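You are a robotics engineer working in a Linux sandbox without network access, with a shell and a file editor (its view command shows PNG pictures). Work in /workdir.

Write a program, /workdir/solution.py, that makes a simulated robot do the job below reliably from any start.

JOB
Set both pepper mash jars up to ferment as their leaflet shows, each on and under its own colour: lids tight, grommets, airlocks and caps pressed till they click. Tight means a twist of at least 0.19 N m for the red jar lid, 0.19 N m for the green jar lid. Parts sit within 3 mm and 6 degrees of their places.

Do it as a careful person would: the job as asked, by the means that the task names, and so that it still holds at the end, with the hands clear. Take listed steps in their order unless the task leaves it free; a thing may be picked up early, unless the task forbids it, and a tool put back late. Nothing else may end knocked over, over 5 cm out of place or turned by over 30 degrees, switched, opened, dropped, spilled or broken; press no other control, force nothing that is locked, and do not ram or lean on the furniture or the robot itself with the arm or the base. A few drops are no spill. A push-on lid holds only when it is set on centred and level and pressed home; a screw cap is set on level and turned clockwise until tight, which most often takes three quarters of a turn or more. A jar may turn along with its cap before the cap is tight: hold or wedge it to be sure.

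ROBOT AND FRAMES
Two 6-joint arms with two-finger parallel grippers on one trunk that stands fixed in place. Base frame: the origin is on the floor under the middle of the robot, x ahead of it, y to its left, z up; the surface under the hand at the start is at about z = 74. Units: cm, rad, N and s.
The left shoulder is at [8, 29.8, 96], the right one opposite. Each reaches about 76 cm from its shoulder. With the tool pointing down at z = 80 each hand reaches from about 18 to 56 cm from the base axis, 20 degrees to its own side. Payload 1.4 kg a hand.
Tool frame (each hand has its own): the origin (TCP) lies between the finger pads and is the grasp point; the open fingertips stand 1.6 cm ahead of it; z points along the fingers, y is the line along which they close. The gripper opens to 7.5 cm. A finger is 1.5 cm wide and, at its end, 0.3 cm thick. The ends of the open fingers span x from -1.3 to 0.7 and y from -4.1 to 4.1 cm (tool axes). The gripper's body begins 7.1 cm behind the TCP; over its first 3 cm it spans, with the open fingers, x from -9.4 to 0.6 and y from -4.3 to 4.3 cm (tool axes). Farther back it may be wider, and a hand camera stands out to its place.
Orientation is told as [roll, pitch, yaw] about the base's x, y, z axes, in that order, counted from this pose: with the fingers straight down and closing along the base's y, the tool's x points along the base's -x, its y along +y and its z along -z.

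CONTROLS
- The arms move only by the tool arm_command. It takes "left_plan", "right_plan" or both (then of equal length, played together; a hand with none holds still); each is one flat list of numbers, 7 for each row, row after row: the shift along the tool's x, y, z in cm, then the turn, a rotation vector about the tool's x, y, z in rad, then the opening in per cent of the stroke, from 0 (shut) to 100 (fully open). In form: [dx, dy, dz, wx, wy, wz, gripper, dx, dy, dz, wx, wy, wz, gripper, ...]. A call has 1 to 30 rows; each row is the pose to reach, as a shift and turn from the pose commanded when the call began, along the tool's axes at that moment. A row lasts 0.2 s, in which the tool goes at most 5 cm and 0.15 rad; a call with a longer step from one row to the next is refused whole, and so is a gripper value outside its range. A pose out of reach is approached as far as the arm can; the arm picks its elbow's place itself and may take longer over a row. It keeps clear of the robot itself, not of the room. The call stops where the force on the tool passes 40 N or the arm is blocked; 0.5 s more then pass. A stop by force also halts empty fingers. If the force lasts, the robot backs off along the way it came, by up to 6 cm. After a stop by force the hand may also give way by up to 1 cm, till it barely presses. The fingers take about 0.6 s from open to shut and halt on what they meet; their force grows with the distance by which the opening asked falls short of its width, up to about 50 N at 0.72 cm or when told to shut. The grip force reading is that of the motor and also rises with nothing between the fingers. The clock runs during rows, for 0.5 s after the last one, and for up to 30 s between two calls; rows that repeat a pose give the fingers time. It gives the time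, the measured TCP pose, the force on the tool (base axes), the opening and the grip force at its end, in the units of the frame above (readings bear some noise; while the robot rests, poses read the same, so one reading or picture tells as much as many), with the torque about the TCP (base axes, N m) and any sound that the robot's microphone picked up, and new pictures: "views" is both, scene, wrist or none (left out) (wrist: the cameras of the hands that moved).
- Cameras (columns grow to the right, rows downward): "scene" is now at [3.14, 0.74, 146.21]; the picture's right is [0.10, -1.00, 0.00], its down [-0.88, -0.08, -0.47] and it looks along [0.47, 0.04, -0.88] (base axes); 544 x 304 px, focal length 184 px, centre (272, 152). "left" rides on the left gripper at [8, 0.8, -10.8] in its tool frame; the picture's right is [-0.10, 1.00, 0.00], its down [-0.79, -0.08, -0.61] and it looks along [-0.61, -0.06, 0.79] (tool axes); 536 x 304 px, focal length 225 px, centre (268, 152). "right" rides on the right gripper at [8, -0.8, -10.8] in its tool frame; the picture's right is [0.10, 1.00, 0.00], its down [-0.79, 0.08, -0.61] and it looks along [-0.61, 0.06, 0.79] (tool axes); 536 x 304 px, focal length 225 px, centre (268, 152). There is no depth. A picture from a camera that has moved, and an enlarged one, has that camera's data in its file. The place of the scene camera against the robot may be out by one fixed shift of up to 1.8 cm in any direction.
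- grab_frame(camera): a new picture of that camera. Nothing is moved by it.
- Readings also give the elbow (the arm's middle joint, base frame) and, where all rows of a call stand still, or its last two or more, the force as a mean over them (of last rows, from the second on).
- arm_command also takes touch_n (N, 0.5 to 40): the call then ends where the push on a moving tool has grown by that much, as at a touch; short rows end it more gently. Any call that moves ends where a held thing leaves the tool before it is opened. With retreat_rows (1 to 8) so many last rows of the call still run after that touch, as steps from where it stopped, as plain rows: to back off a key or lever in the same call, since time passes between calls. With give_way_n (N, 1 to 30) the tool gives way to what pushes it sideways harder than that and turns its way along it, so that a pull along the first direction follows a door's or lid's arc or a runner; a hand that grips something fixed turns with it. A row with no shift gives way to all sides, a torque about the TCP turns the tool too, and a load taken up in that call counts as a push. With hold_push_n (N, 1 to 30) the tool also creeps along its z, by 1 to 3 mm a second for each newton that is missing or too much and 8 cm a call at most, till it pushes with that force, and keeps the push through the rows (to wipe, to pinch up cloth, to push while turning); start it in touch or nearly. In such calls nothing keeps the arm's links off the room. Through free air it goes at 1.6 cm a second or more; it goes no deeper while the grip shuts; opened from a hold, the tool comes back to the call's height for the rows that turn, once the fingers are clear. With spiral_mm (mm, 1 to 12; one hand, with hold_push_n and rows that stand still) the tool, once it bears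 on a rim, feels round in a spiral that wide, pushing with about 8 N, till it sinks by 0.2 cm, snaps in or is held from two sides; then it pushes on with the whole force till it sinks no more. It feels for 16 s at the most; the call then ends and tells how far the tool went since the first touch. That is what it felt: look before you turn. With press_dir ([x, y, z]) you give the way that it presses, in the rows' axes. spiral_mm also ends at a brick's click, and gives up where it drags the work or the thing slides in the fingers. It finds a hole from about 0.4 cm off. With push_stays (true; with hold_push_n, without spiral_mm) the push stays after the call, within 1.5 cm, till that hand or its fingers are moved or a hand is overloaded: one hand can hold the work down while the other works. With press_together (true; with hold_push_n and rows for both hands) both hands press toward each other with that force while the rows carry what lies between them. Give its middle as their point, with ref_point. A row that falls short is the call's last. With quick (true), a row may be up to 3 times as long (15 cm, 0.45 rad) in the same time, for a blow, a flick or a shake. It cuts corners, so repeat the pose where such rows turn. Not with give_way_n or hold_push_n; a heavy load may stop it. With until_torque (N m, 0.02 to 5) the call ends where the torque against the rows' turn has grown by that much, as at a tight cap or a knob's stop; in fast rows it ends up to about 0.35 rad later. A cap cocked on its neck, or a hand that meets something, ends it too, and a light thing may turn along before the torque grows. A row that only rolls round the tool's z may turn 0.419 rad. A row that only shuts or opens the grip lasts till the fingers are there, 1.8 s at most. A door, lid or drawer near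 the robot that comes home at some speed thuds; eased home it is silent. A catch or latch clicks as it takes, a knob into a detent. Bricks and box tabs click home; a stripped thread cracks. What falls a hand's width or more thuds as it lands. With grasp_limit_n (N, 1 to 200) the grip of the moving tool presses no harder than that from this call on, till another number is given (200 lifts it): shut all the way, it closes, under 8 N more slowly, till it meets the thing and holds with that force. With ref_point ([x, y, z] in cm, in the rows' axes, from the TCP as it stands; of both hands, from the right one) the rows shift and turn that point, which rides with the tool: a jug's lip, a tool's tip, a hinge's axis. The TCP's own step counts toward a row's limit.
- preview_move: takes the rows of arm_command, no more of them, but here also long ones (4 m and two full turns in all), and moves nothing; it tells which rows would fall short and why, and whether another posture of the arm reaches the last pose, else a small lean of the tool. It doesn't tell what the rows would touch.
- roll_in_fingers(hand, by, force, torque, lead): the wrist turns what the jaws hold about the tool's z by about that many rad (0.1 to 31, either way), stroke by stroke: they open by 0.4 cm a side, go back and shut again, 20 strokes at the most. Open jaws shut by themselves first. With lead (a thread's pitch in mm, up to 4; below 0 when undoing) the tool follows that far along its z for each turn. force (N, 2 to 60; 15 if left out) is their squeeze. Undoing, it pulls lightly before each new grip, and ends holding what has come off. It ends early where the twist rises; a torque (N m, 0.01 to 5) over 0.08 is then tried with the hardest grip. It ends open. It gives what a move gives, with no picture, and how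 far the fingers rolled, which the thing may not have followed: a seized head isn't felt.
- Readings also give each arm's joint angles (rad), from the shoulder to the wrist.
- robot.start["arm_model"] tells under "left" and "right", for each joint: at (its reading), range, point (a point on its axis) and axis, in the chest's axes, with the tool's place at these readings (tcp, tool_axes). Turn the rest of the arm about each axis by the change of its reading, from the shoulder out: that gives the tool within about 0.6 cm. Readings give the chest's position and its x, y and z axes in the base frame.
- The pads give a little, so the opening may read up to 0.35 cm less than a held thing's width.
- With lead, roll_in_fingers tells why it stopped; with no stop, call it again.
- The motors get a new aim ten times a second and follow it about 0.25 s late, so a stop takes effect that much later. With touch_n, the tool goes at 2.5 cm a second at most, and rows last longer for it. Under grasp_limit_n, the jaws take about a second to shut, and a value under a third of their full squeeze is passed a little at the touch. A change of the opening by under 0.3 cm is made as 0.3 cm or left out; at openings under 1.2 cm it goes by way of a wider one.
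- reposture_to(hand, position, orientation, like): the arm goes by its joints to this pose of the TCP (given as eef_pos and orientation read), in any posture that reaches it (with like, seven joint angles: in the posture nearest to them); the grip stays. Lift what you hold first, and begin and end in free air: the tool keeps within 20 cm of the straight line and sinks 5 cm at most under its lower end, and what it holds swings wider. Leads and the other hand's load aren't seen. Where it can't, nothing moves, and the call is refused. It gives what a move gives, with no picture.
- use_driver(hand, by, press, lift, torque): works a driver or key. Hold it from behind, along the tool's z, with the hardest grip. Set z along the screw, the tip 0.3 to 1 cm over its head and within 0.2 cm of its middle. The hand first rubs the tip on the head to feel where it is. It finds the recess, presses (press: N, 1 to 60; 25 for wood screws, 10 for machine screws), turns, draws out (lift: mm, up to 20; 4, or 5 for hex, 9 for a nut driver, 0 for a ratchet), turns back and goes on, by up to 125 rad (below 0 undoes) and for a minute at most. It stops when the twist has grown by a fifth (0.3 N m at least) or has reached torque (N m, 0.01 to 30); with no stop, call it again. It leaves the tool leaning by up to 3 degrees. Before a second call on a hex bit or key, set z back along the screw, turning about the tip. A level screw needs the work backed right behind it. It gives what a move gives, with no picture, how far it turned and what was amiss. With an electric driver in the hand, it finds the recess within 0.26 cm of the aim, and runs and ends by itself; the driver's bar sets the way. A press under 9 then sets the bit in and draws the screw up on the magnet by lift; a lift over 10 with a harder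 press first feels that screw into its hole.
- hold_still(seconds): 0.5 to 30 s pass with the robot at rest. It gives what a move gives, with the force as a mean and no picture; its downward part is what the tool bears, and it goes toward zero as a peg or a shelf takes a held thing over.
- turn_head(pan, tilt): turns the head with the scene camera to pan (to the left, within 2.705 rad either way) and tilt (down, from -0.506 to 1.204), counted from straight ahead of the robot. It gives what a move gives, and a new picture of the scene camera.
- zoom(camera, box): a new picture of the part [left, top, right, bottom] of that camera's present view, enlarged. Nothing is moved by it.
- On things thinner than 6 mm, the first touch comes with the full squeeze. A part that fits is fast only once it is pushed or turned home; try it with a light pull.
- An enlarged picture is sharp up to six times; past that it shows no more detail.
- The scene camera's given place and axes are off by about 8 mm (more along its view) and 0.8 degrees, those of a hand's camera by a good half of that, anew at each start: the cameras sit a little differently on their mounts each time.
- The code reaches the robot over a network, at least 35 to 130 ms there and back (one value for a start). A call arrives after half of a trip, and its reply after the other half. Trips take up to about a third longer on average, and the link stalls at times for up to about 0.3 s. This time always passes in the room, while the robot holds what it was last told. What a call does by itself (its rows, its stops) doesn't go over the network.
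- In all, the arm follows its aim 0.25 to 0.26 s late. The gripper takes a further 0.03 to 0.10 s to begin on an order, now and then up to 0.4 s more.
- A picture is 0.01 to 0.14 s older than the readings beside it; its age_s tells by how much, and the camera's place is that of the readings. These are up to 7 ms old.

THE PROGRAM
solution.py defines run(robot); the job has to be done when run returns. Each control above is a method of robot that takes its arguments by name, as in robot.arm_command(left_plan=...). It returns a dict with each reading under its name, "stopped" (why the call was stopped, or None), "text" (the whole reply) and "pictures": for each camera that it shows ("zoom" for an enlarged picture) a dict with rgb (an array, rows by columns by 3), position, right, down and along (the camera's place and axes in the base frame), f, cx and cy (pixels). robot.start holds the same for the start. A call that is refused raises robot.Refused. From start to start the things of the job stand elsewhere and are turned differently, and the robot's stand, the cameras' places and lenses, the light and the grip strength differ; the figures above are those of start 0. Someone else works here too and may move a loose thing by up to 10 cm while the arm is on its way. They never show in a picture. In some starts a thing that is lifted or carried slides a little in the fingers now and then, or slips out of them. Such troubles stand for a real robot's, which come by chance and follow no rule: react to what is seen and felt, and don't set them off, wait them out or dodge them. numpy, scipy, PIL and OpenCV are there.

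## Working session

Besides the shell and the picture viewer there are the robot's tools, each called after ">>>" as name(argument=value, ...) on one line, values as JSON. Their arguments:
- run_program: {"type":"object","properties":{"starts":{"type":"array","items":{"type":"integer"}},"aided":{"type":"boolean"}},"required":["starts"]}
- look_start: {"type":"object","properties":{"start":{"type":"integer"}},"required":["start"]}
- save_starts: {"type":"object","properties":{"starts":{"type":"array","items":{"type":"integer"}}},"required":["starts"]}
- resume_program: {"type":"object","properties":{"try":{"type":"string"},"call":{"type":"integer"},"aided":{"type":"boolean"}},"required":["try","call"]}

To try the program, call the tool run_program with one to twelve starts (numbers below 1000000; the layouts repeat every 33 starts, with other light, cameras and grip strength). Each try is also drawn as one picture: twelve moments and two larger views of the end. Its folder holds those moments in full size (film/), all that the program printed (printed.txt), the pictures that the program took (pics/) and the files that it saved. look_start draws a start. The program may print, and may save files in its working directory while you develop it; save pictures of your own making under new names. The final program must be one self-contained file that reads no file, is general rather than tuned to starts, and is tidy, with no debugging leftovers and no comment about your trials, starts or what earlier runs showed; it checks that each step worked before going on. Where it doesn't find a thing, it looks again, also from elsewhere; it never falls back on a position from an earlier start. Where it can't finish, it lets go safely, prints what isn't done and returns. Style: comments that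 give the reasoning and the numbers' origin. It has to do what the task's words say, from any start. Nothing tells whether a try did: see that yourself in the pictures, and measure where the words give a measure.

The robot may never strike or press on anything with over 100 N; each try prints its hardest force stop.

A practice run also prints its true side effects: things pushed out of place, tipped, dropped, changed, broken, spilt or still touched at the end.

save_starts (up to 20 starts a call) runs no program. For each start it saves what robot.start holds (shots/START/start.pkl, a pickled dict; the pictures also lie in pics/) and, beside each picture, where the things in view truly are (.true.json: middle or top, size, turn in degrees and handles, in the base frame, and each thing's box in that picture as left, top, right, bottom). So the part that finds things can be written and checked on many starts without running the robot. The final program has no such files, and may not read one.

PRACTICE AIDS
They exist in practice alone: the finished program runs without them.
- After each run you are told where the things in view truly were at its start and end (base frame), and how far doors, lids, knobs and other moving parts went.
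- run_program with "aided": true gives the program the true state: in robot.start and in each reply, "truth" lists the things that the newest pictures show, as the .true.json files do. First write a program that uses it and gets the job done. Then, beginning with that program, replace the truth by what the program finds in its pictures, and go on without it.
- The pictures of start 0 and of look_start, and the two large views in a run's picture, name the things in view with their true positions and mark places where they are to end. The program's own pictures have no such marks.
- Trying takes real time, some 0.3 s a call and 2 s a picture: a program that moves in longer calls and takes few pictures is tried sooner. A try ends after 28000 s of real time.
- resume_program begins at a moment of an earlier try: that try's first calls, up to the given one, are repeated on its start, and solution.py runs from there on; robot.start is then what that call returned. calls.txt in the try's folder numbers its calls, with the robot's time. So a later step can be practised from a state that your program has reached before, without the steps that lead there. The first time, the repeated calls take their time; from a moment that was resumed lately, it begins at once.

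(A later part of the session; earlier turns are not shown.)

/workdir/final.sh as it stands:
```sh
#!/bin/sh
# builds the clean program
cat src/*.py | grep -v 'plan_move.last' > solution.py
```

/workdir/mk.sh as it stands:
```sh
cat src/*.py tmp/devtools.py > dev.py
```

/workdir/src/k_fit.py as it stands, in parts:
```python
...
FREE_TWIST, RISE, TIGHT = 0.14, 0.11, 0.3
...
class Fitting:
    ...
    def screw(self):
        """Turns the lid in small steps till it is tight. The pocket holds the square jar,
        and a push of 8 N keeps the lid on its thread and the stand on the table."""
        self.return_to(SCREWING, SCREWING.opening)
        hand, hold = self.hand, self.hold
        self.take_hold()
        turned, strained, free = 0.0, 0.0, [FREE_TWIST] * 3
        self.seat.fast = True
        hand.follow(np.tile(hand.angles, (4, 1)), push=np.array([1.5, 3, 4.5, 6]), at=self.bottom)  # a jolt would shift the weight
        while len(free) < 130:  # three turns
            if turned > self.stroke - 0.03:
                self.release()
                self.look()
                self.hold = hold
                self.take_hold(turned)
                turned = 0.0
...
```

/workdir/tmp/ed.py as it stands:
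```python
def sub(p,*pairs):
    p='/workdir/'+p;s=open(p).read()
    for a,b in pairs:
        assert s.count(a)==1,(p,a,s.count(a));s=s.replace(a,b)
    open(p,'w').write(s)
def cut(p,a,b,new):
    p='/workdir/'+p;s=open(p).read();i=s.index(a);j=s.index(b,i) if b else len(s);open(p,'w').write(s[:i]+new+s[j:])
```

```bash
cd /workdir; cat > tmp/x.py <<'E'
from ed import *
sub('src/k_fit.py',('''        turned, strained, free = 0.0, 0.0, [FREE_TWIST] * 3
''','''        turned, free = 0.0, [FREE_TWIST] * 3
        strained = 0.01 * self.seat.tightenings  # how far it has turned against a twist; the steps are then small
'''))
E
PYTHONPATH=tmp python3 tmp/x.py; sh mk.sh; sh final.sh; python3 -m py_compile solution.py; cp solution.py old/solution_ctx12b.py; cp -r src old/src_ctx12b; sed -n '/def screw/,/def release/p' solution.py
```

```text
    def screw(self):
        """Turns the lid in small steps till it is tight. The pocket holds the square jar,
        and a push of 8 N keeps the lid on its thread and the stand on the table."""
        self.return_to(SCREWING, SCREWING.opening)
        hand, hold = self.hand, self.hold
        self.take_hold()
        turned, free = 0.0, [FREE_TWIST] * 3
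        strained = 0.01 * self.seat.tightenings  # how far it has turned against a twist; the steps are then small
        self.seat.fast = True
        hand.follow(np.tile(hand.angles, (4, 1)), push=np.array([1.5, 3, 4.5, 6]), at=self.bottom)  # a jolt would shift the weight
        while len(free) < 130:  # three turns
            if turned > self.stroke - 0.03:
                self.release()
                self.look()
                self.hold = hold
                self.take_hold(turned)
                turned = 0.0
            step = min(0.05 if strained else 0.14, self.stroke - turned)
            hand.follow(hand.reach(self.tool(self.height, turned + step * np.array([0.5, 1.0])))[0], push=8, at=self.bottom)
            turned += step
            rise = self.twist() - np.median(free)
            if rise < RISE:
                free.append(self.twist())
            strained = strained + step if rise > RISE or (strained and turned < 0.2) else 0.0
            # If the twist stays up without growing, the stand has begun to slide round.
            if rise > TIGHT or (strained > 0.5 and rise > 0.2):
                self.seat.tightenings += 1
                return
            if strained > 0.8:
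                break
        raise Trouble(f"the {self.seat.part.name} doesn't get tight")

    def release(self):
```

>>> run_program(starts=[26,27,28,29,30,31,32])

```text
start 26: the program ran to its end; ended at 1417 s after 1260 calls; force stops 0; side effects: none; picture: runs/045_start26/film.png
truly, at the start (base frame, cm): jar stand middle [54.5, -5.3, 75.6], turned 171.0 degrees; red mash jar middle [47.8, 21.9, 78.6], turned 37.0 degrees; glass weight middle [66.2, 39.0, 75.1], turned 89.0 degrees; white airlock bell middle [39.7, 20.9, 75.5], turned 36.0 degrees; green mash jar middle [71.8, -26.1, 78.6], turned 146.0 degrees; glass weight middle [56.1, 13.3, 75.1], turned -53.0 degrees; white airlock bell middle [59.6, 5.1, 75.5], turned -100.0 degrees; red jar lid middle [39.7, 10.7, 74.9], turned -113.0 degrees; red grommet middle [51.2, 31.9, 74.8], turned -122.0 degrees; red airlock middle [49.3, 11.0, 75.7], turned -78.0 degrees; red airlock cap middle [41.5, 33.3, 74.8], turned 17.0 degrees; green jar lid middle [47.0, -20.7, 74.9], turned -72.0 degrees; green grommet middle [37.2, 4.0, 74.8], turned -79.0 degrees; green airlock middle [36.4, -12.9, 75.7], turned 130.0 degrees; green airlock cap middle [37.7, -21.7, 74.8], turned 124.0 degrees; airlock rack middle [59.0, -23.5, 75.2], turned -90.0 degrees
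truly, at the end (base frame, cm): jar stand middle [54.5, -5.3, 75.6], turned 171.0 degrees; red mash jar middle [60.1, -6.8, 79.8], turned -11.0 degrees; glass weight middle [48.8, -4.9, 82.1], turned 19.0 degrees; green mash jar middle [48.7, -4.9, 79.8], turned 168.0 degrees; glass weight middle [60.1, -6.8, 82.1], turned -63.0 degrees; red jar lid middle [60.1, -6.8, 83.9], turned 12.0 degrees; red grommet middle [60.1, -6.8, 85.0], turned -165.0 degrees; red airlock middle [60.1, -6.8, 87.5], turned 142.0 degrees; red airlock cap middle [60.1, -6.8, 90.8], turned -101.0 degrees; green jar lid middle [48.7, -4.9, 83.9], turned -176.0 degrees; green grommet middle [48.7, -4.9, 85.0], turned -80.0 degrees; green airlock middle [48.7, -4.9, 87.5], turned -148.0 degrees; green airlock cap middle [48.7, -4.9, 90.8], turned 149.0 degrees
red jar: the red jar is not where it should be

start 27: the program ran to its end; ended at 865 s after 829 calls; force stops 0; side effects: none; picture: runs/045_start27/film.png
truly, at the start (base frame, cm): jar stand middle [50.5, 12.8, 75.6], turned 91.0 degrees; red mash jar middle [61.6, 18.2, 78.6], turned -19.0 degrees; glass weight middle [40.2, 39.6, 75.1], turned 91.0 degrees; white airlock bell middle [47.5, 29.9, 75.5], turned -95.0 degrees; green mash jar middle [37.4, 3.5, 78.6], turned 104.0 degrees; glass weight middle [39.4, -15.1, 75.1], turned -168.0 degrees; white airlock bell middle [52.6, -12.2, 75.5], turned 45.0 degrees; red jar lid middle [35.8, 24.1, 74.9], turned -95.0 degrees; red grommet middle [38.7, 16.9, 74.8], turned 54.0 degrees; red airlock cap middle [61.4, 29.5, 74.8], turned 171.0 degrees; green jar lid middle [47.7, -20.0, 74.9], turned 112.0 degrees; green grommet middle [37.0, 30.4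, 74.8], turned 91.0 degrees; green airlock middle [38.5, -6.8, 75.7], turned 61.0 degrees; green airlock cap middle [60.3, -3.0, 74.8], turned -1.0 degrees; airlock rack middle [59.0, -18.5, 75.2], turned -90.0 degrees; airlock rack middle [59.0, 38.5, 75.2], turned -91.0 degrees
truly, at the end (base frame, cm): jar stand middle [50.5, 12.7, 75.6], turned 91.0 degrees; red mash jar middle [50.0, 6.9, 79.8], turned -1.0 degrees; glass weight middle [49.8, 18.5, 82.1], turned 72.0 degrees; green mash jar middle [49.8, 18.5, 79.8], turned 89.0 degrees; glass weight middle [50.0, 6.9, 82.1], turned -145.0 degrees; white airlock bell middle [52.6, -12.2, 75.5], turned 45.0 degrees; red jar lid middle [50.0, 6.9, 83.9], turned -163.0 degrees; red grommet middle [50.0, 6.9, 85.0], turned 41.0 degrees; red airlock middle [61.9, 47.6, 75.7], turned -121.0 degrees; red airlock cap middle [61.4, 29.5, 74.8], turned 171.0 degrees; green jar lid middle [49.8, 18.5, 83.9], turned -4.0 degrees; green grommet middle [49.8, 18.5, 85.0], turned 76.0 degrees; green airlock middle [49.8, 18.5, 87.5], turned 153.0 degrees; green airlock cap middle [49.8, 18.5, 90.8], turned -10.0 degrees
red airlock: no room for the left hand
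red airlock: no room for the left hand
red airlock: no room for the left hand
red airlock: no room for the left hand
red airlock: no room for the left hand
red airlock: no room for the left hand
Not done: the airlock of the red jar
Not done: the bell of the red jar
Not done: the cap of the red jar

start 28: the program ran to its end; ended at 1148 s after 971 calls; force stops 0; side effects: none; picture: runs/045_start28/film.png
truly, at the start (base frame, cm): jar stand middle [43.4, 9.2, 75.6], turned -93.0 degrees; red mash jar middle [59.2, 30.7, 78.6], turned -17.0 degrees; glass weight middle [42.9, 29.0, 75.1], turned 37.0 degrees; white airlock bell middle [50.4, 27.2, 75.5], turned -32.0 degrees; green mash jar middle [57.4, -9.5, 78.6], turned -96.0 degrees; glass weight middle [54.2, 14.5, 75.1], turned -170.0 degrees; white airlock bell middle [60.1, 8.0, 75.5], turned -61.0 degrees; red jar lid middle [32.7, 8.2, 74.9], turned 4.0 degrees; red grommet middle [55.0, 5.1, 74.8], turned -71.0 degrees; red airlock cap middle [38.3, 47.5, 74.8], turned 27.0 degrees; green jar lid middle [30.4, -10.7, 74.9], turned -179.0 degrees; green grommet middle [44.2, -6.3, 74.8], turned 12.0 degrees; green airlock middle [58.2, -2.2, 75.7], turned 108.0 degrees; green airlock cap middle [41.9, -18.9, 74.8], turned -142.0 degrees; airlock rack middle [54.0, -18.5, 75.2], turned -90.0 degrees
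truly, at the end (base frame, cm): jar stand middle [43.4, 9.2, 75.6], turned -93.0 degrees; red mash jar middle [44.4, 14.9, 79.8], turned -6.0 degrees; glass weight middle [43.7, 3.3, 82.1], turned -5.0 degrees; green mash jar middle [43.7, 3.3, 79.8], turned -5.0 degrees; glass weight middle [44.3, 14.9, 82.1], turned -158.0 degrees; red jar lid middle [44.4, 14.9, 83.9], turned -110.0 degrees; red grommet middle [44.4, 14.9, 85.0], turned -21.0 degrees; red airlock middle [44.4, 14.9, 87.5], turned 97.0 degrees; red airlock cap middle [44.4, 14.9, 90.7], turned -81.0 degrees; green jar lid middle [43.7, 3.3, 83.9], turned 84.0 degrees; green grommet middle [43.7, 3.3, 85.0], turned -1.0 degrees; green airlock middle [43.7, 3.3, 87.5], turned 120.0 degrees; green airlock cap middle [43.7, 3.4, 90.8], turned -101.0 degrees

start 29: the program ran to its end; ended at 1500 s after 1300 calls; force stops 0; side effects: none; picture: runs/045_start29/film.png
truly, at the start (base frame, cm): jar stand middle [57.1, 14.8, 75.6], turned 117.0 degrees; red mash jar middle [76.5, 43.8, 78.6], turned 139.0 degrees; glass weight middle [45.3, 44.9, 75.1], turned 30.0 degrees; white airlock bell middle [33.5, 8.1, 75.5], turned -177.0 degrees; glass weight middle [59.3, -3.9, 75.1], turned 91.0 degrees; white airlock bell middle [44.0, -17.8, 75.5], turned -155.0 degrees; red jar lid middle [38.7, 26.9, 74.9], turned -15.0 degrees; red grommet middle [61.0, 33.4, 74.8], turned -43.0 degrees; red airlock middle [37.5, 43.6, 75.7], turned -17.0 degrees; red airlock cap middle [40.6, 17.7, 74.8], turned -145.0 degrees; green jar lid middle [38.2, -5.9, 74.9], turned 135.0 degrees; green grommet middle [51.8, 38.1, 74.8], turned 154.0 degrees; green airlock middle [59.1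, -20.8, 75.5], turned -90.0 degrees; green airlock cap middle [48.4, -5.2, 74.8], turned 112.0 degrees; airlock rack middle [61.0, -13.5, 75.2], turned -88.0 degrees
truly, at the end (base frame, cm): jar stand middle [57.2, 14.8, 75.6], turned 117.0 degrees; red mash jar middle [59.3, 9.3, 79.8], turned 114.0 degrees; glass weight middle [53.9, 19.7, 82.1], turned 7.0 degrees; white airlock bell middle [33.5, 8.1, 75.5], turned -177.0 degrees; green mash jar middle [54.0, 19.7, 79.8], turned 114.0 degrees; glass weight middle [59.3, 9.3, 82.1], turned 102.0 degrees; white airlock bell middle [44.0, -17.8, 75.5], turned -155.0 degrees; red jar lid middle [59.3, 9.3, 83.9], turned -165.0 degrees; red grommet middle [59.0, 9.4, 85.5], turned -52.0 degrees; red airlock middle [37.5, 43.6, 75.7], turned -17.0 degrees; red airlock cap middle [40.6, 17.7, 74.8], turned -145.0 degrees; green jar lid middle [54.0, 19.7, 83.9], turned 54.0 degrees; green grommet middle [54.0, 19.7, 85.0], turned 135.0 degrees; green airlock middle [59.1, -20.8, 75.5], turned -90.0 degrees; green airlock cap middle [48.4, -5.2, 74.8], turned 112.0 degrees
red jar: stopped in row 4 (left hand): the held thing left the tool; the commanded pose is now the measured one
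green jar: no grip on the green jar reaches its place
red grommet: stopped in row 17 (left hand): the held thing left the tool; the commanded pose is now the measured one
red grommet: no grommet is to be seen
red grommet: no grommet is to be seen
red grommet: no grommet is to be seen
red grommet: no grommet is to be seen
red grommet: no grommet is to be seen
green airlock: no airlock is to be seen
green airlock: no airlock is to be seen
green airlock: no airlock is to be seen
green airlock: no airlock is to be seen
green airlock: no airlock is to be seen
green airlock: no airlock is to be seen
Not done: the grommet of the red jar
Not done: the airlock of the red jar
Not done: the airlock of the green jar
Not done: the bell of the red jar
Not done: the bell of the green jar
Not done: the cap of the red jar
Not done: the cap of the green jar

start 30: the program ran to its end; ended at 1172 s after 1036 calls; force stops 0; side effects: none; picture: runs/045_start30/film.png
truly, at the start (base frame, cm): jar stand middle [60.1, 5.3, 75.6], turned -92.0 degrees; red mash jar middle [59.7, 23.1, 78.6], turned -68.0 degrees; glass weight middle [39.3, 0.1, 75.1], turned -99.0 degrees; white airlock bell middle [46.0, -0.4, 75.5], turned -95.0 degrees; green mash jar middle [47.3, -6.9, 78.6], turned -61.0 degrees; glass weight middle [71.9, -10.0, 75.1], turned -169.0 degrees; white airlock bell middle [45.9, 6.8, 75.5], turned -157.0 degrees; red jar lid middle [53.0, 32.2, 74.9], turned -175.0 degrees; red grommet middle [40.7, 10.4, 74.8], turned -73.0 degrees; red airlock middle [45.8, 14.6, 75.7], turned -93.0 degrees; red airlock cap middle [45.7, 39.8, 74.8], turned 136.0 degrees; green jar lid middle [50.3, -19.0, 74.9], turned 1.0 degrees; green grommet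 middle [55.7, -11.9, 74.8], turned -154.0 degrees; green airlock middle [42.5, -27.8, 75.7], turned 162.0 degrees; green airlock cap middle [67.0, -16.1, 74.8], turned -173.0 degrees
truly, at the end (base frame, cm): jar stand middle [60.2, 5.3, 75.6], turned -92.0 degrees; red mash jar middle [61.0, 11.0, 79.8], turned -93.0 degrees; glass weight middle [61.0, 11.1, 82.1], turned -84.0 degrees; white airlock bell middle [60.6, -0.6, 88.7], turned -105.0 degrees; green mash jar middle [60.6, -0.5, 79.8], turned -4.0 degrees; glass weight middle [60.6, -0.6, 82.1], turned -138.0 degrees; red jar lid middle [61.0, 11.0, 83.9], turned 25.0 degrees; red grommet middle [61.0, 11.0, 85.0], turned -52.0 degrees; red airlock middle [61.0, 11.0, 87.5], turned 164.0 degrees; red airlock cap middle [61.0, 11.0, 90.8], turned 29.0 degrees; green jar lid middle [60.6, -0.5, 83.9], turned -122.0 degrees; green grommet middle [60.6, -0.5, 85.0], turned -152.0 degrees; green airlock middle [60.6, -0.5, 87.5], turned -139.0 degrees; green airlock cap middle [60.6, -0.5, 90.8], turned -147.0 degrees

start 31: the program ran to its end; ended at 1080 s after 956 calls; force stops 0; side effects: none; picture: runs/045_start31/film.png
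truly, at the start (base frame, cm): jar stand middle [49.8, 8.0, 75.6], turned -86.0 degrees; red mash jar middle [38.4, 12.0, 78.6], turned -161.0 degrees; glass weight middle [42.9, 24.0, 75.1], turned 143.0 degrees; white airlock bell middle [31.0, 29.2, 75.5], turned 43.0 degrees; green mash jar middle [41.7, -16.0, 78.6], turned 75.0 degrees; glass weight middle [52.9, -15.7, 75.1], turned -104.0 degrees; white airlock bell middle [42.1, -7.1, 75.5], turned 55.0 degrees; red jar lid middle [31.3, 22.2, 74.9], turned 163.0 degrees; red grommet middle [60.0, -8.5, 74.8], turned 18.0 degrees; red airlock middle [41.3, 34.1, 75.7], turned -97.0 degrees; red airlock cap middle [57.6, 25.7, 74.8], turned -176.0 degrees; green jar lid middle [31.9, -15.9, 74.9], turned -149.0 degrees; green grommet middle [32.3, -4.2, 74.8], turned -175.0 degrees; green airlock middle [38.6, 3.2, 75.7], turned 71.0 degrees; green airlock cap middle [42.8, -25.6, 74.8], turned -179.0 degrees; airlock rack middle [54.0, 33.5, 75.2], turned -90.0 degrees
truly, at the end (base frame, cm): jar stand middle [49.9, 8.0, 75.6], turned -86.0 degrees; red mash jar middle [50.1, 13.8, 79.8], turned -178.0 degrees; glass weight middle [50.0, 13.8, 82.1], turned 145.0 degrees; white airlock bell middle [50.7, 2.3, 88.7], turned 11.0 degrees; green mash jar middle [50.8, 2.3, 79.8], turned 91.0 degrees; glass weight middle [50.8, 2.3, 82.1], turned -91.0 degrees; red jar lid middle [50.1, 13.8, 83.9], turned 8.0 degrees; red grommet middle [50.1, 13.8, 85.0], turned 44.0 degrees; red airlock middle [50.1, 13.8, 87.5], turned 174.0 degrees; red airlock cap middle [50.2, 13.8, 90.8], turned -145.0 degrees; green jar lid middle [50.8, 2.3, 83.9], turned 43.0 degrees; green grommet middle [50.8, 2.3, 85.0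], turned 162.0 degrees; green airlock middle [50.8, 2.3, 87.5], turned -132.0 degrees; green airlock cap middle [50.8, 2.3, 90.7], turned -116.0 degrees

start 32: the program ran to its end; ended at 1095 s after 958 calls; force stops 0; side effects: none; picture: runs/045_start32/film.png
truly, at the start (base frame, cm): jar stand middle [50.4, 10.0, 75.6], turned -90.0 degrees; red mash jar middle [55.5, 26.9, 78.6], turned -93.0 degrees; glass weight middle [39.1, 25.7, 75.1], turned -31.0 degrees; white airlock bell middle [64.1, 38.2, 75.5], turned -39.0 degrees; green mash jar middle [44.7, -18.0, 78.6], turned -126.0 degrees; glass weight middle [60.3, 1.3, 75.1], turned -21.0 degrees; white airlock bell middle [30.3, 0.7, 75.5], turned -9.0 degrees; red jar lid middle [44.9, 41.8, 74.9], turned -60.0 degrees; red grommet middle [30.6, 41.1, 74.8], turned -20.0 degrees; red airlock middle [39.2, 32.3, 75.7], turned -1.0 degrees; red airlock cap middle [36.7, 39.0, 74.8], turned 43.0 degrees; green jar lid middle [31.8, -7.6, 74.9], turned 154.0 degrees; green grommet middle [41.1, 17.5, 74.8], turned -44.0 degrees; green airlock middle [41.0, -8.4, 75.7], turned 168.0 degrees; green airlock cap middle [36.6, -16.2, 74.8], turned -18.0 degrees; airlock rack middle [54.0, 38.5, 75.2], turned -90.0 degrees
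truly, at the end (base frame, cm): jar stand middle [50.4, 10.0, 75.6], turned -90.0 degrees; red mash jar middle [51.1, 15.8, 79.8], turned -92.0 degrees; glass weight middle [51.1, 15.8, 82.1], turned -51.0 degrees; green mash jar middle [51.0, 4.2, 79.8], turned -92.0 degrees; glass weight middle [51.0, 4.2, 82.1], turned -41.0 degrees; red jar lid middle [51.1, 15.8, 83.9], turned 83.0 degrees; red grommet middle [51.1, 15.8, 85.0], turned -80.0 degrees; red airlock middle [51.1, 15.8, 87.5], turned 174.0 degrees; red airlock cap middle [51.1, 15.8, 90.7], turned 15.0 degrees; green jar lid middle [51.0, 4.2, 83.9], turned 55.0 degrees; green grommet middle [51.0, 4.2, 85.0], turned -64.0 degrees; green airlock middle [51.0, 4.2, 87.5], turned 159.0 degrees; green airlock cap middle [51.0, 4.2, 90.7], turned 13.0 degrees
```

View /workdir/runs/045_start29/film.png

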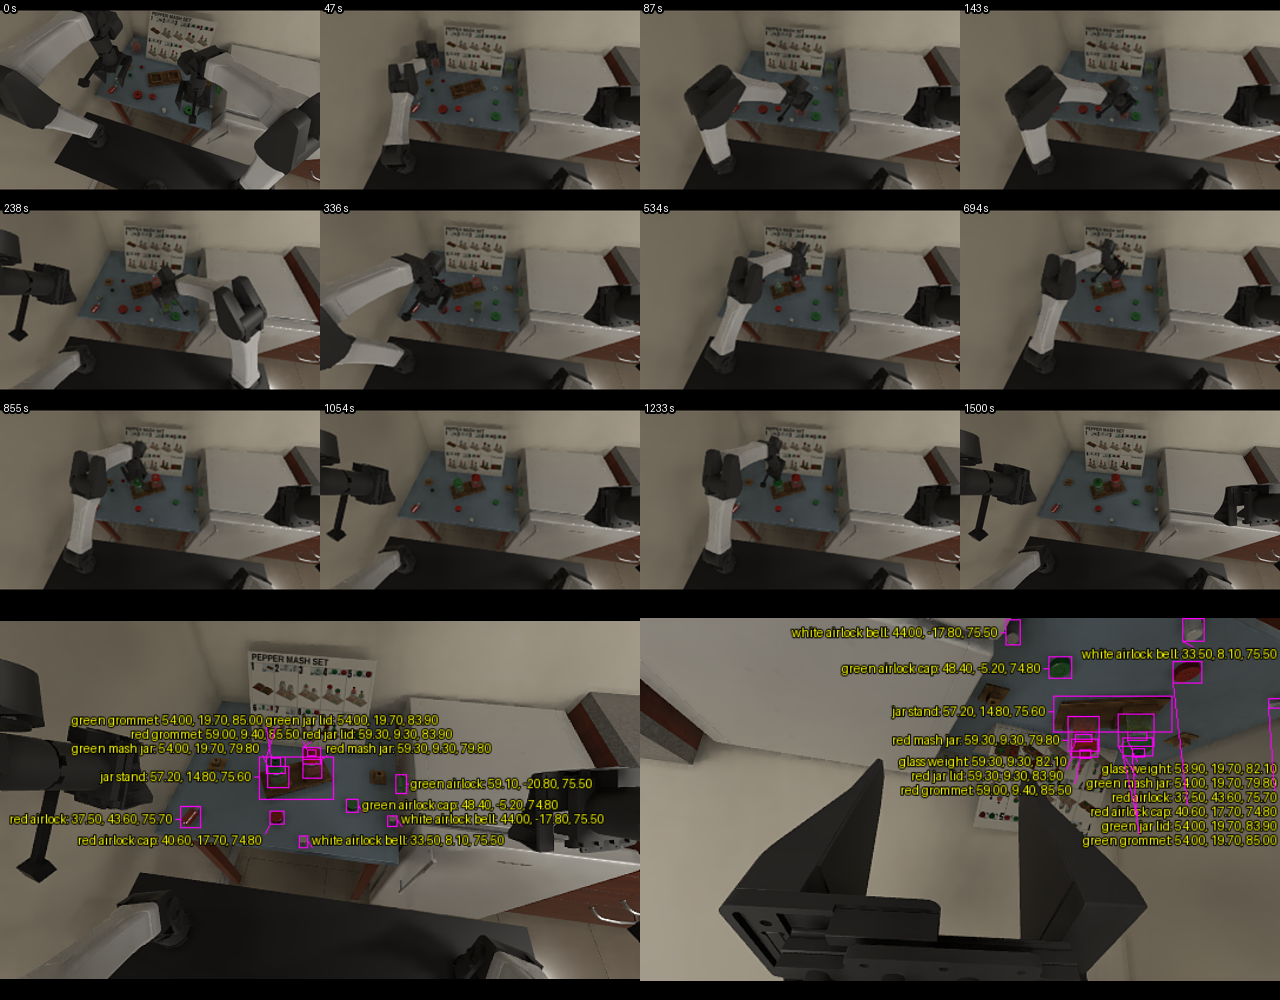

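```bash
cd /workdir; ls runs/045_start29 runs/045_start29/film; ls runs/045_start29/pics | wc -l; ls runs/045_start29/pics | tail -12; ls runs/045_start27/pics | tail -6; sed -n 234,285p src/h_bench.py; sed -n 66,173p src/i_grips.py
```

```text
runs/045_start29:
calls.txt
film
film.png
pics
printed.txt
solution.py

runs/045_start29/film:
00_0s.png
01_47s.png
02_87s.png
03_143s.png
04_238s.png
05_336s.png
06_534s.png
07_694s.png
08_855s.png
09_1054s.png
10_1233s.png
11_1500s.png
1010
987_left.json
987_left.png
990_left.json
990_left.png
993_right.json
993_right.png
995_right.json
995_right.png
997_right.json
997_right.png
999_zoom.json
999_zoom.png
879_zoom.json
879_zoom.png
880_zoom.json
880_zoom.png
881_zoom.json
881_zoom.png
        shown = view.inside(pixels) & (view.sample(pixels, view.covered) == 0)
        shown &= ~np.any([hidden(points, view.eye, other) for other in self.known + [self.plate] if other is not jar], 0)
        unlike = view.sample(pixels, likeness(view, tints(view, *self.extent), jar.name)) < 0.15
        return np.count_nonzero(shown & unlike) < 6

    def clearance(self, hand, q, gap, spare=()):
        """For each set of joint angles the least distance between the arm and anything else.

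        The fingers and what they hold may touch the things to spare.
        """
        tips = finger_points(gap).reshape(-1, 3)
        if hand.held:
            tips = np.r_[tips, carry(hand.held.local, hand.held.shape.skin())]
        arm = balls(q, hand.side)
        points = np.concatenate([arm, carry(forward(q, hand.side), tips)], 1)
        radii = np.r_[RADII, np.zeros(len(tips))]
        other = self.other(hand)
        theirs = np.r_[balls(other.angles, other.side), [other.pose[:3, 3] - 2 * other.pose[:3, 2]]]
        apart = cdist(arm.reshape(-1, 3), theirs) - np.r_[RADII, 6.0]
        least = np.minimum((apart.min(1).reshape(len(q), -1) - RADII).min(1) - 1.5, FAR)
        as_read = (balls(q - hand.error[:6], hand.side) * [1, hand.side, 1] - YAW_AXIS * [1, 1, 0])[:, 8:]
        least = np.minimum(least, (BODY.distance(as_read) - RADII[8:]).min(1))
        for thing in self.known + [self.top, self.walls]:
            if thing is not hand.held:
                count = len(RADII) if thing in spare else len(radii)
                rows, columns = np.nonzero(cdist(points[:, :count].reshape(-1, 3), [thing.middle]).reshape(len(q), -1)
                                           < radii[:count] + thing.shape.size + FAR)
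                distance = thing.shape.distance(carry(inverse(thing.pose), points[rows, columns])) - radii[columns]
                np.minimum.at(least, rows, distance)
        return least

    def detours(self, hand, start, goal):
        """Ways to the goal as lists of poses: straight, up and over, and then by chance."""
        yield [goal]
        shoulder = YAW_AXIS * [1, hand.side, 1]

        def moved(pose, height, back, aside=0.0):
            away = turn(2, hand.bearing(pose[:3, 3])) @ (-back, aside, max(height - pose[2, 3], 0))
            return frame(p=away) @ pose

        for height in range(80, 110, 4):
            for leave, arrive in ((0, 0), (0, 7), (7, 0), (7, 7), (15, 15)):
                yield [moved(start, height, leave), moved(goal, height, arrive), goal]
        lean = np.arccos(np.clip(-start[2, 2], -1, 1))
        for attempt in range(400):
            bearing, radius = self.random.uniform(-1.2, 0.4) * hand.side, self.random.uniform(22, 50)
            point = shoulder + (radius * np.cos(bearing), radius * np.sin(bearing), self.random.uniform(-10, 14))
            via = tool_pose(point, bearing + self.random.uniform(-0.4, 0.4), lean if hand.load else self.random.uniform(0.2, 1.0))
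            height, back = self.random.uniform(76, 98), self.random.uniform(0, 8)
            aside = self.random.uniform(-14, 14) * (attempt % 2)  # round a jar, where over it is out of reach
            yield [moved(start, height, back, aside), via, moved(goal, height, back, aside), goal]

def spun(pose, spins):
    return pose @ frame(turn(2, spins))


def ease(bench, hand, tools, opening, spare, limit=600):
    """How well the arm takes each of the tool poses: 1 is with ease, under 0 not at all."""
    flat = tools.reshape(-1, 4, 4)
    q, margin = hand.reach(flat)
    # Past the limits, the wrist should not be bent far aside and the fingers should close level.
    score = np.minimum((margin - 0.04) / 0.25, 1) * (1 - 0.15 * (q[:, 4] - np.pi / 2) ** 2 - 0.02 * q[:, 5] ** 2)
    score *= 1 - 0.8 * np.abs(flat[:, 2, 1])
    score[(flat[:, 2] @ np.c_[finger_points(opening).reshape(-1, 3), np.ones(96)].T).min(1) < TABLE_Z + 0.1] = -1
    chosen = np.flatnonzero(score > 0)
    for some in np.array_split(chosen, len(chosen) // limit + 1) if len(chosen) else ():
        room = bench.clearance(hand, q[some], opening, spare)
        score[some] = np.where(room > 0.15, score[some] * (np.minimum(room / 1.5, 1) * 0.9 + 0.1 * room / FAR), room - 0.15)
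    return score.reshape(tools.shape[:-2])


def seat_ease(bench, hand, grip, seat):
    """The ease of each lean and spin at the seat and just above it."""
    spare = bench.stack(seat.host)
    score = np.minimum(*(ease(bench, hand, grip.tools(seat.at(height)), grip.opening, spare)
                         for height in (seat.release, seat.mouth + 1.5)))
    if seat.kind == "lid":  # there must be room to turn it clockwise
        score = np.min([np.roll(score, steps, 1) for steps in range(7)], 0)
    return np.where(score > 0, score * lean_ease(grip), score)


def lean_ease(grip):
    """A moderate lean shows the camera most and loads the wrist least. From 77 degrees on, the lid hides the grommet."""
    best = np.radians(50 if grip.lying else 22)
    return np.where((grip.leans < 0) | (grip.leans > np.radians(76)), -1, np.exp(-grip.fussy * (grip.leans - best) ** 2))[:, None]


def grip_ease(bench, part, grip):
    """The ease of each hand, lean and turn on the part. A pose that can be left neither upwards nor backwards is a last resort."""
    spare, tools, scores = [bench.top] + bench.stack(part), grip.tools(part.pose), []
    for hand in bench.hands:
        score = ease(bench, hand, tools, grip.opening, spare)
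        good = score > 0.1
        exits = ease(bench, hand, np.array([shift(z=8) @ tools[good], tools[good] @ shift(z=-8)]), grip.opening, spare)
        score[good] = np.minimum(score[good], 0.1 + np.maximum(exits.max(0), 0))
        scores.append(score)
    return np.array(scores)


def pick_ease(bench, part):
    return max(grip_ease(bench, part, grip).max() for grip in grips_for(part))


def free_spots(bench, part):
    """Poses in which the part could be put down on the table."""
    low, high = bench.extent
    poses = resting_poses(part.kind)[::3 if part.kind == "airlock" else 99]
    radius = np.linalg.norm(carry(poses[0], part.shape.skin())[:, :2], axis=1).max()
    points = level_grid(low + 6, np.minimum(high - 5, (72, 99)), 4.0).reshape(-1, 3) + UP
    for other in bench.known:
        if other is not part:
            points = points[other.shape.distance(carry(inverse(other.pose), points)) > radius + 1.2]
    return (frame(p=points * [1, 1, 0])[:, None] @ poses).reshape(-1, 4, 4)


def both(a, b):
    """The ease of two poses that are both needed."""
    return np.where(np.minimum(a, b) > 0, 0.8 * np.minimum(a, b) + 0.2 * np.maximum(a, b), 0)


def plan_move(bench, part, seat, shun=0.0):
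    """Gives a hand, a grip, the tool's pose in the part's frame, and where to put the part down
    first, if at all. Without a seat, the part is only to be set aside.
    With shun, chance has that much of a say, so that a new try differs."""
    def at_spots(grip):
        tools = np.array([grip.tools(pose, True) for pose in spots])
        with bench.imagine(more=[] if seat else bench.to_come):
            return np.stack([ease(bench, hand, tools, grip.opening, spare).max(2) for hand in bench.hands], 1)

    spare, grips = [bench.top] + bench.stack(part), grips_for(part)
    seats = np.array([seat_ease(bench, hand, grips[0], seat) if seat else lean_ease(grips[0]) for hand in bench.hands])
    if not seat:
        onward = 0.0
    elif part.kind == "jar":  # square, so it fits its pocket in four ways only
        onward = np.max([np.roll(seats, quarter * len(SPINS) // 4, 2) for quarter in range(4)], 0)
    else:
        onward = seats.max(2, keepdims=True)
    score = both(grip_ease(bench, part, grips[0]), onward)
    best, grip, spot = score.max(), grips[0], None
    if best < 0.4:
        spots = free_spots(bench, part)
        spots = spots[np.linalg.norm(carry(spots, [part.pivot])[:, 0] - part.middle, axis=1) > (0 if seat else 10)]
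        again = at_spots(grips[0])
        then = both(again, seats.max(2)).max((1, 2))
        # Where no one stop will do, any stop that gives the next plan much choice is a gain.
        gain = then + 0.02 * (again > 0.3).mean((1, 2))
        for rank, way in enumerate(grips):
            pick = grip_ease(bench, part, way) * (1 - min(shun, 0.9) * bench.random.random())
            if pick.max() > 0 and best < 0.6 * 0.7 ** rank:
                stop = at_spots(way) if rank else again
                worth = both(both(pick.max(2), stop).max((1, 2)), gain) * np.where(then > 0, 0.6, 0.01) * 0.7 ** rank
                if worth.max() > best:
                    best, at = worth.max(), np.argmax(worth)
                    score, grip, spot = both(pick, stop[at][..., None]), way, spots[at]
    if score.max() <= 0:
        raise Trouble(f"the {part.name} is out of reach")
    score = score * (1 + shun * bench.random.random(score.shape))
    side, lean, spin = np.unravel_index(np.argmax(score), score.shape)
    plan_move.last = (score.max(), np.degrees(grip.leans[lean]), grips.index(grip), seats.max())
    return bench.hands[side], grip, inverse(part.pose) @ grip.tools(part.pose)[lean, spin], spot
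```

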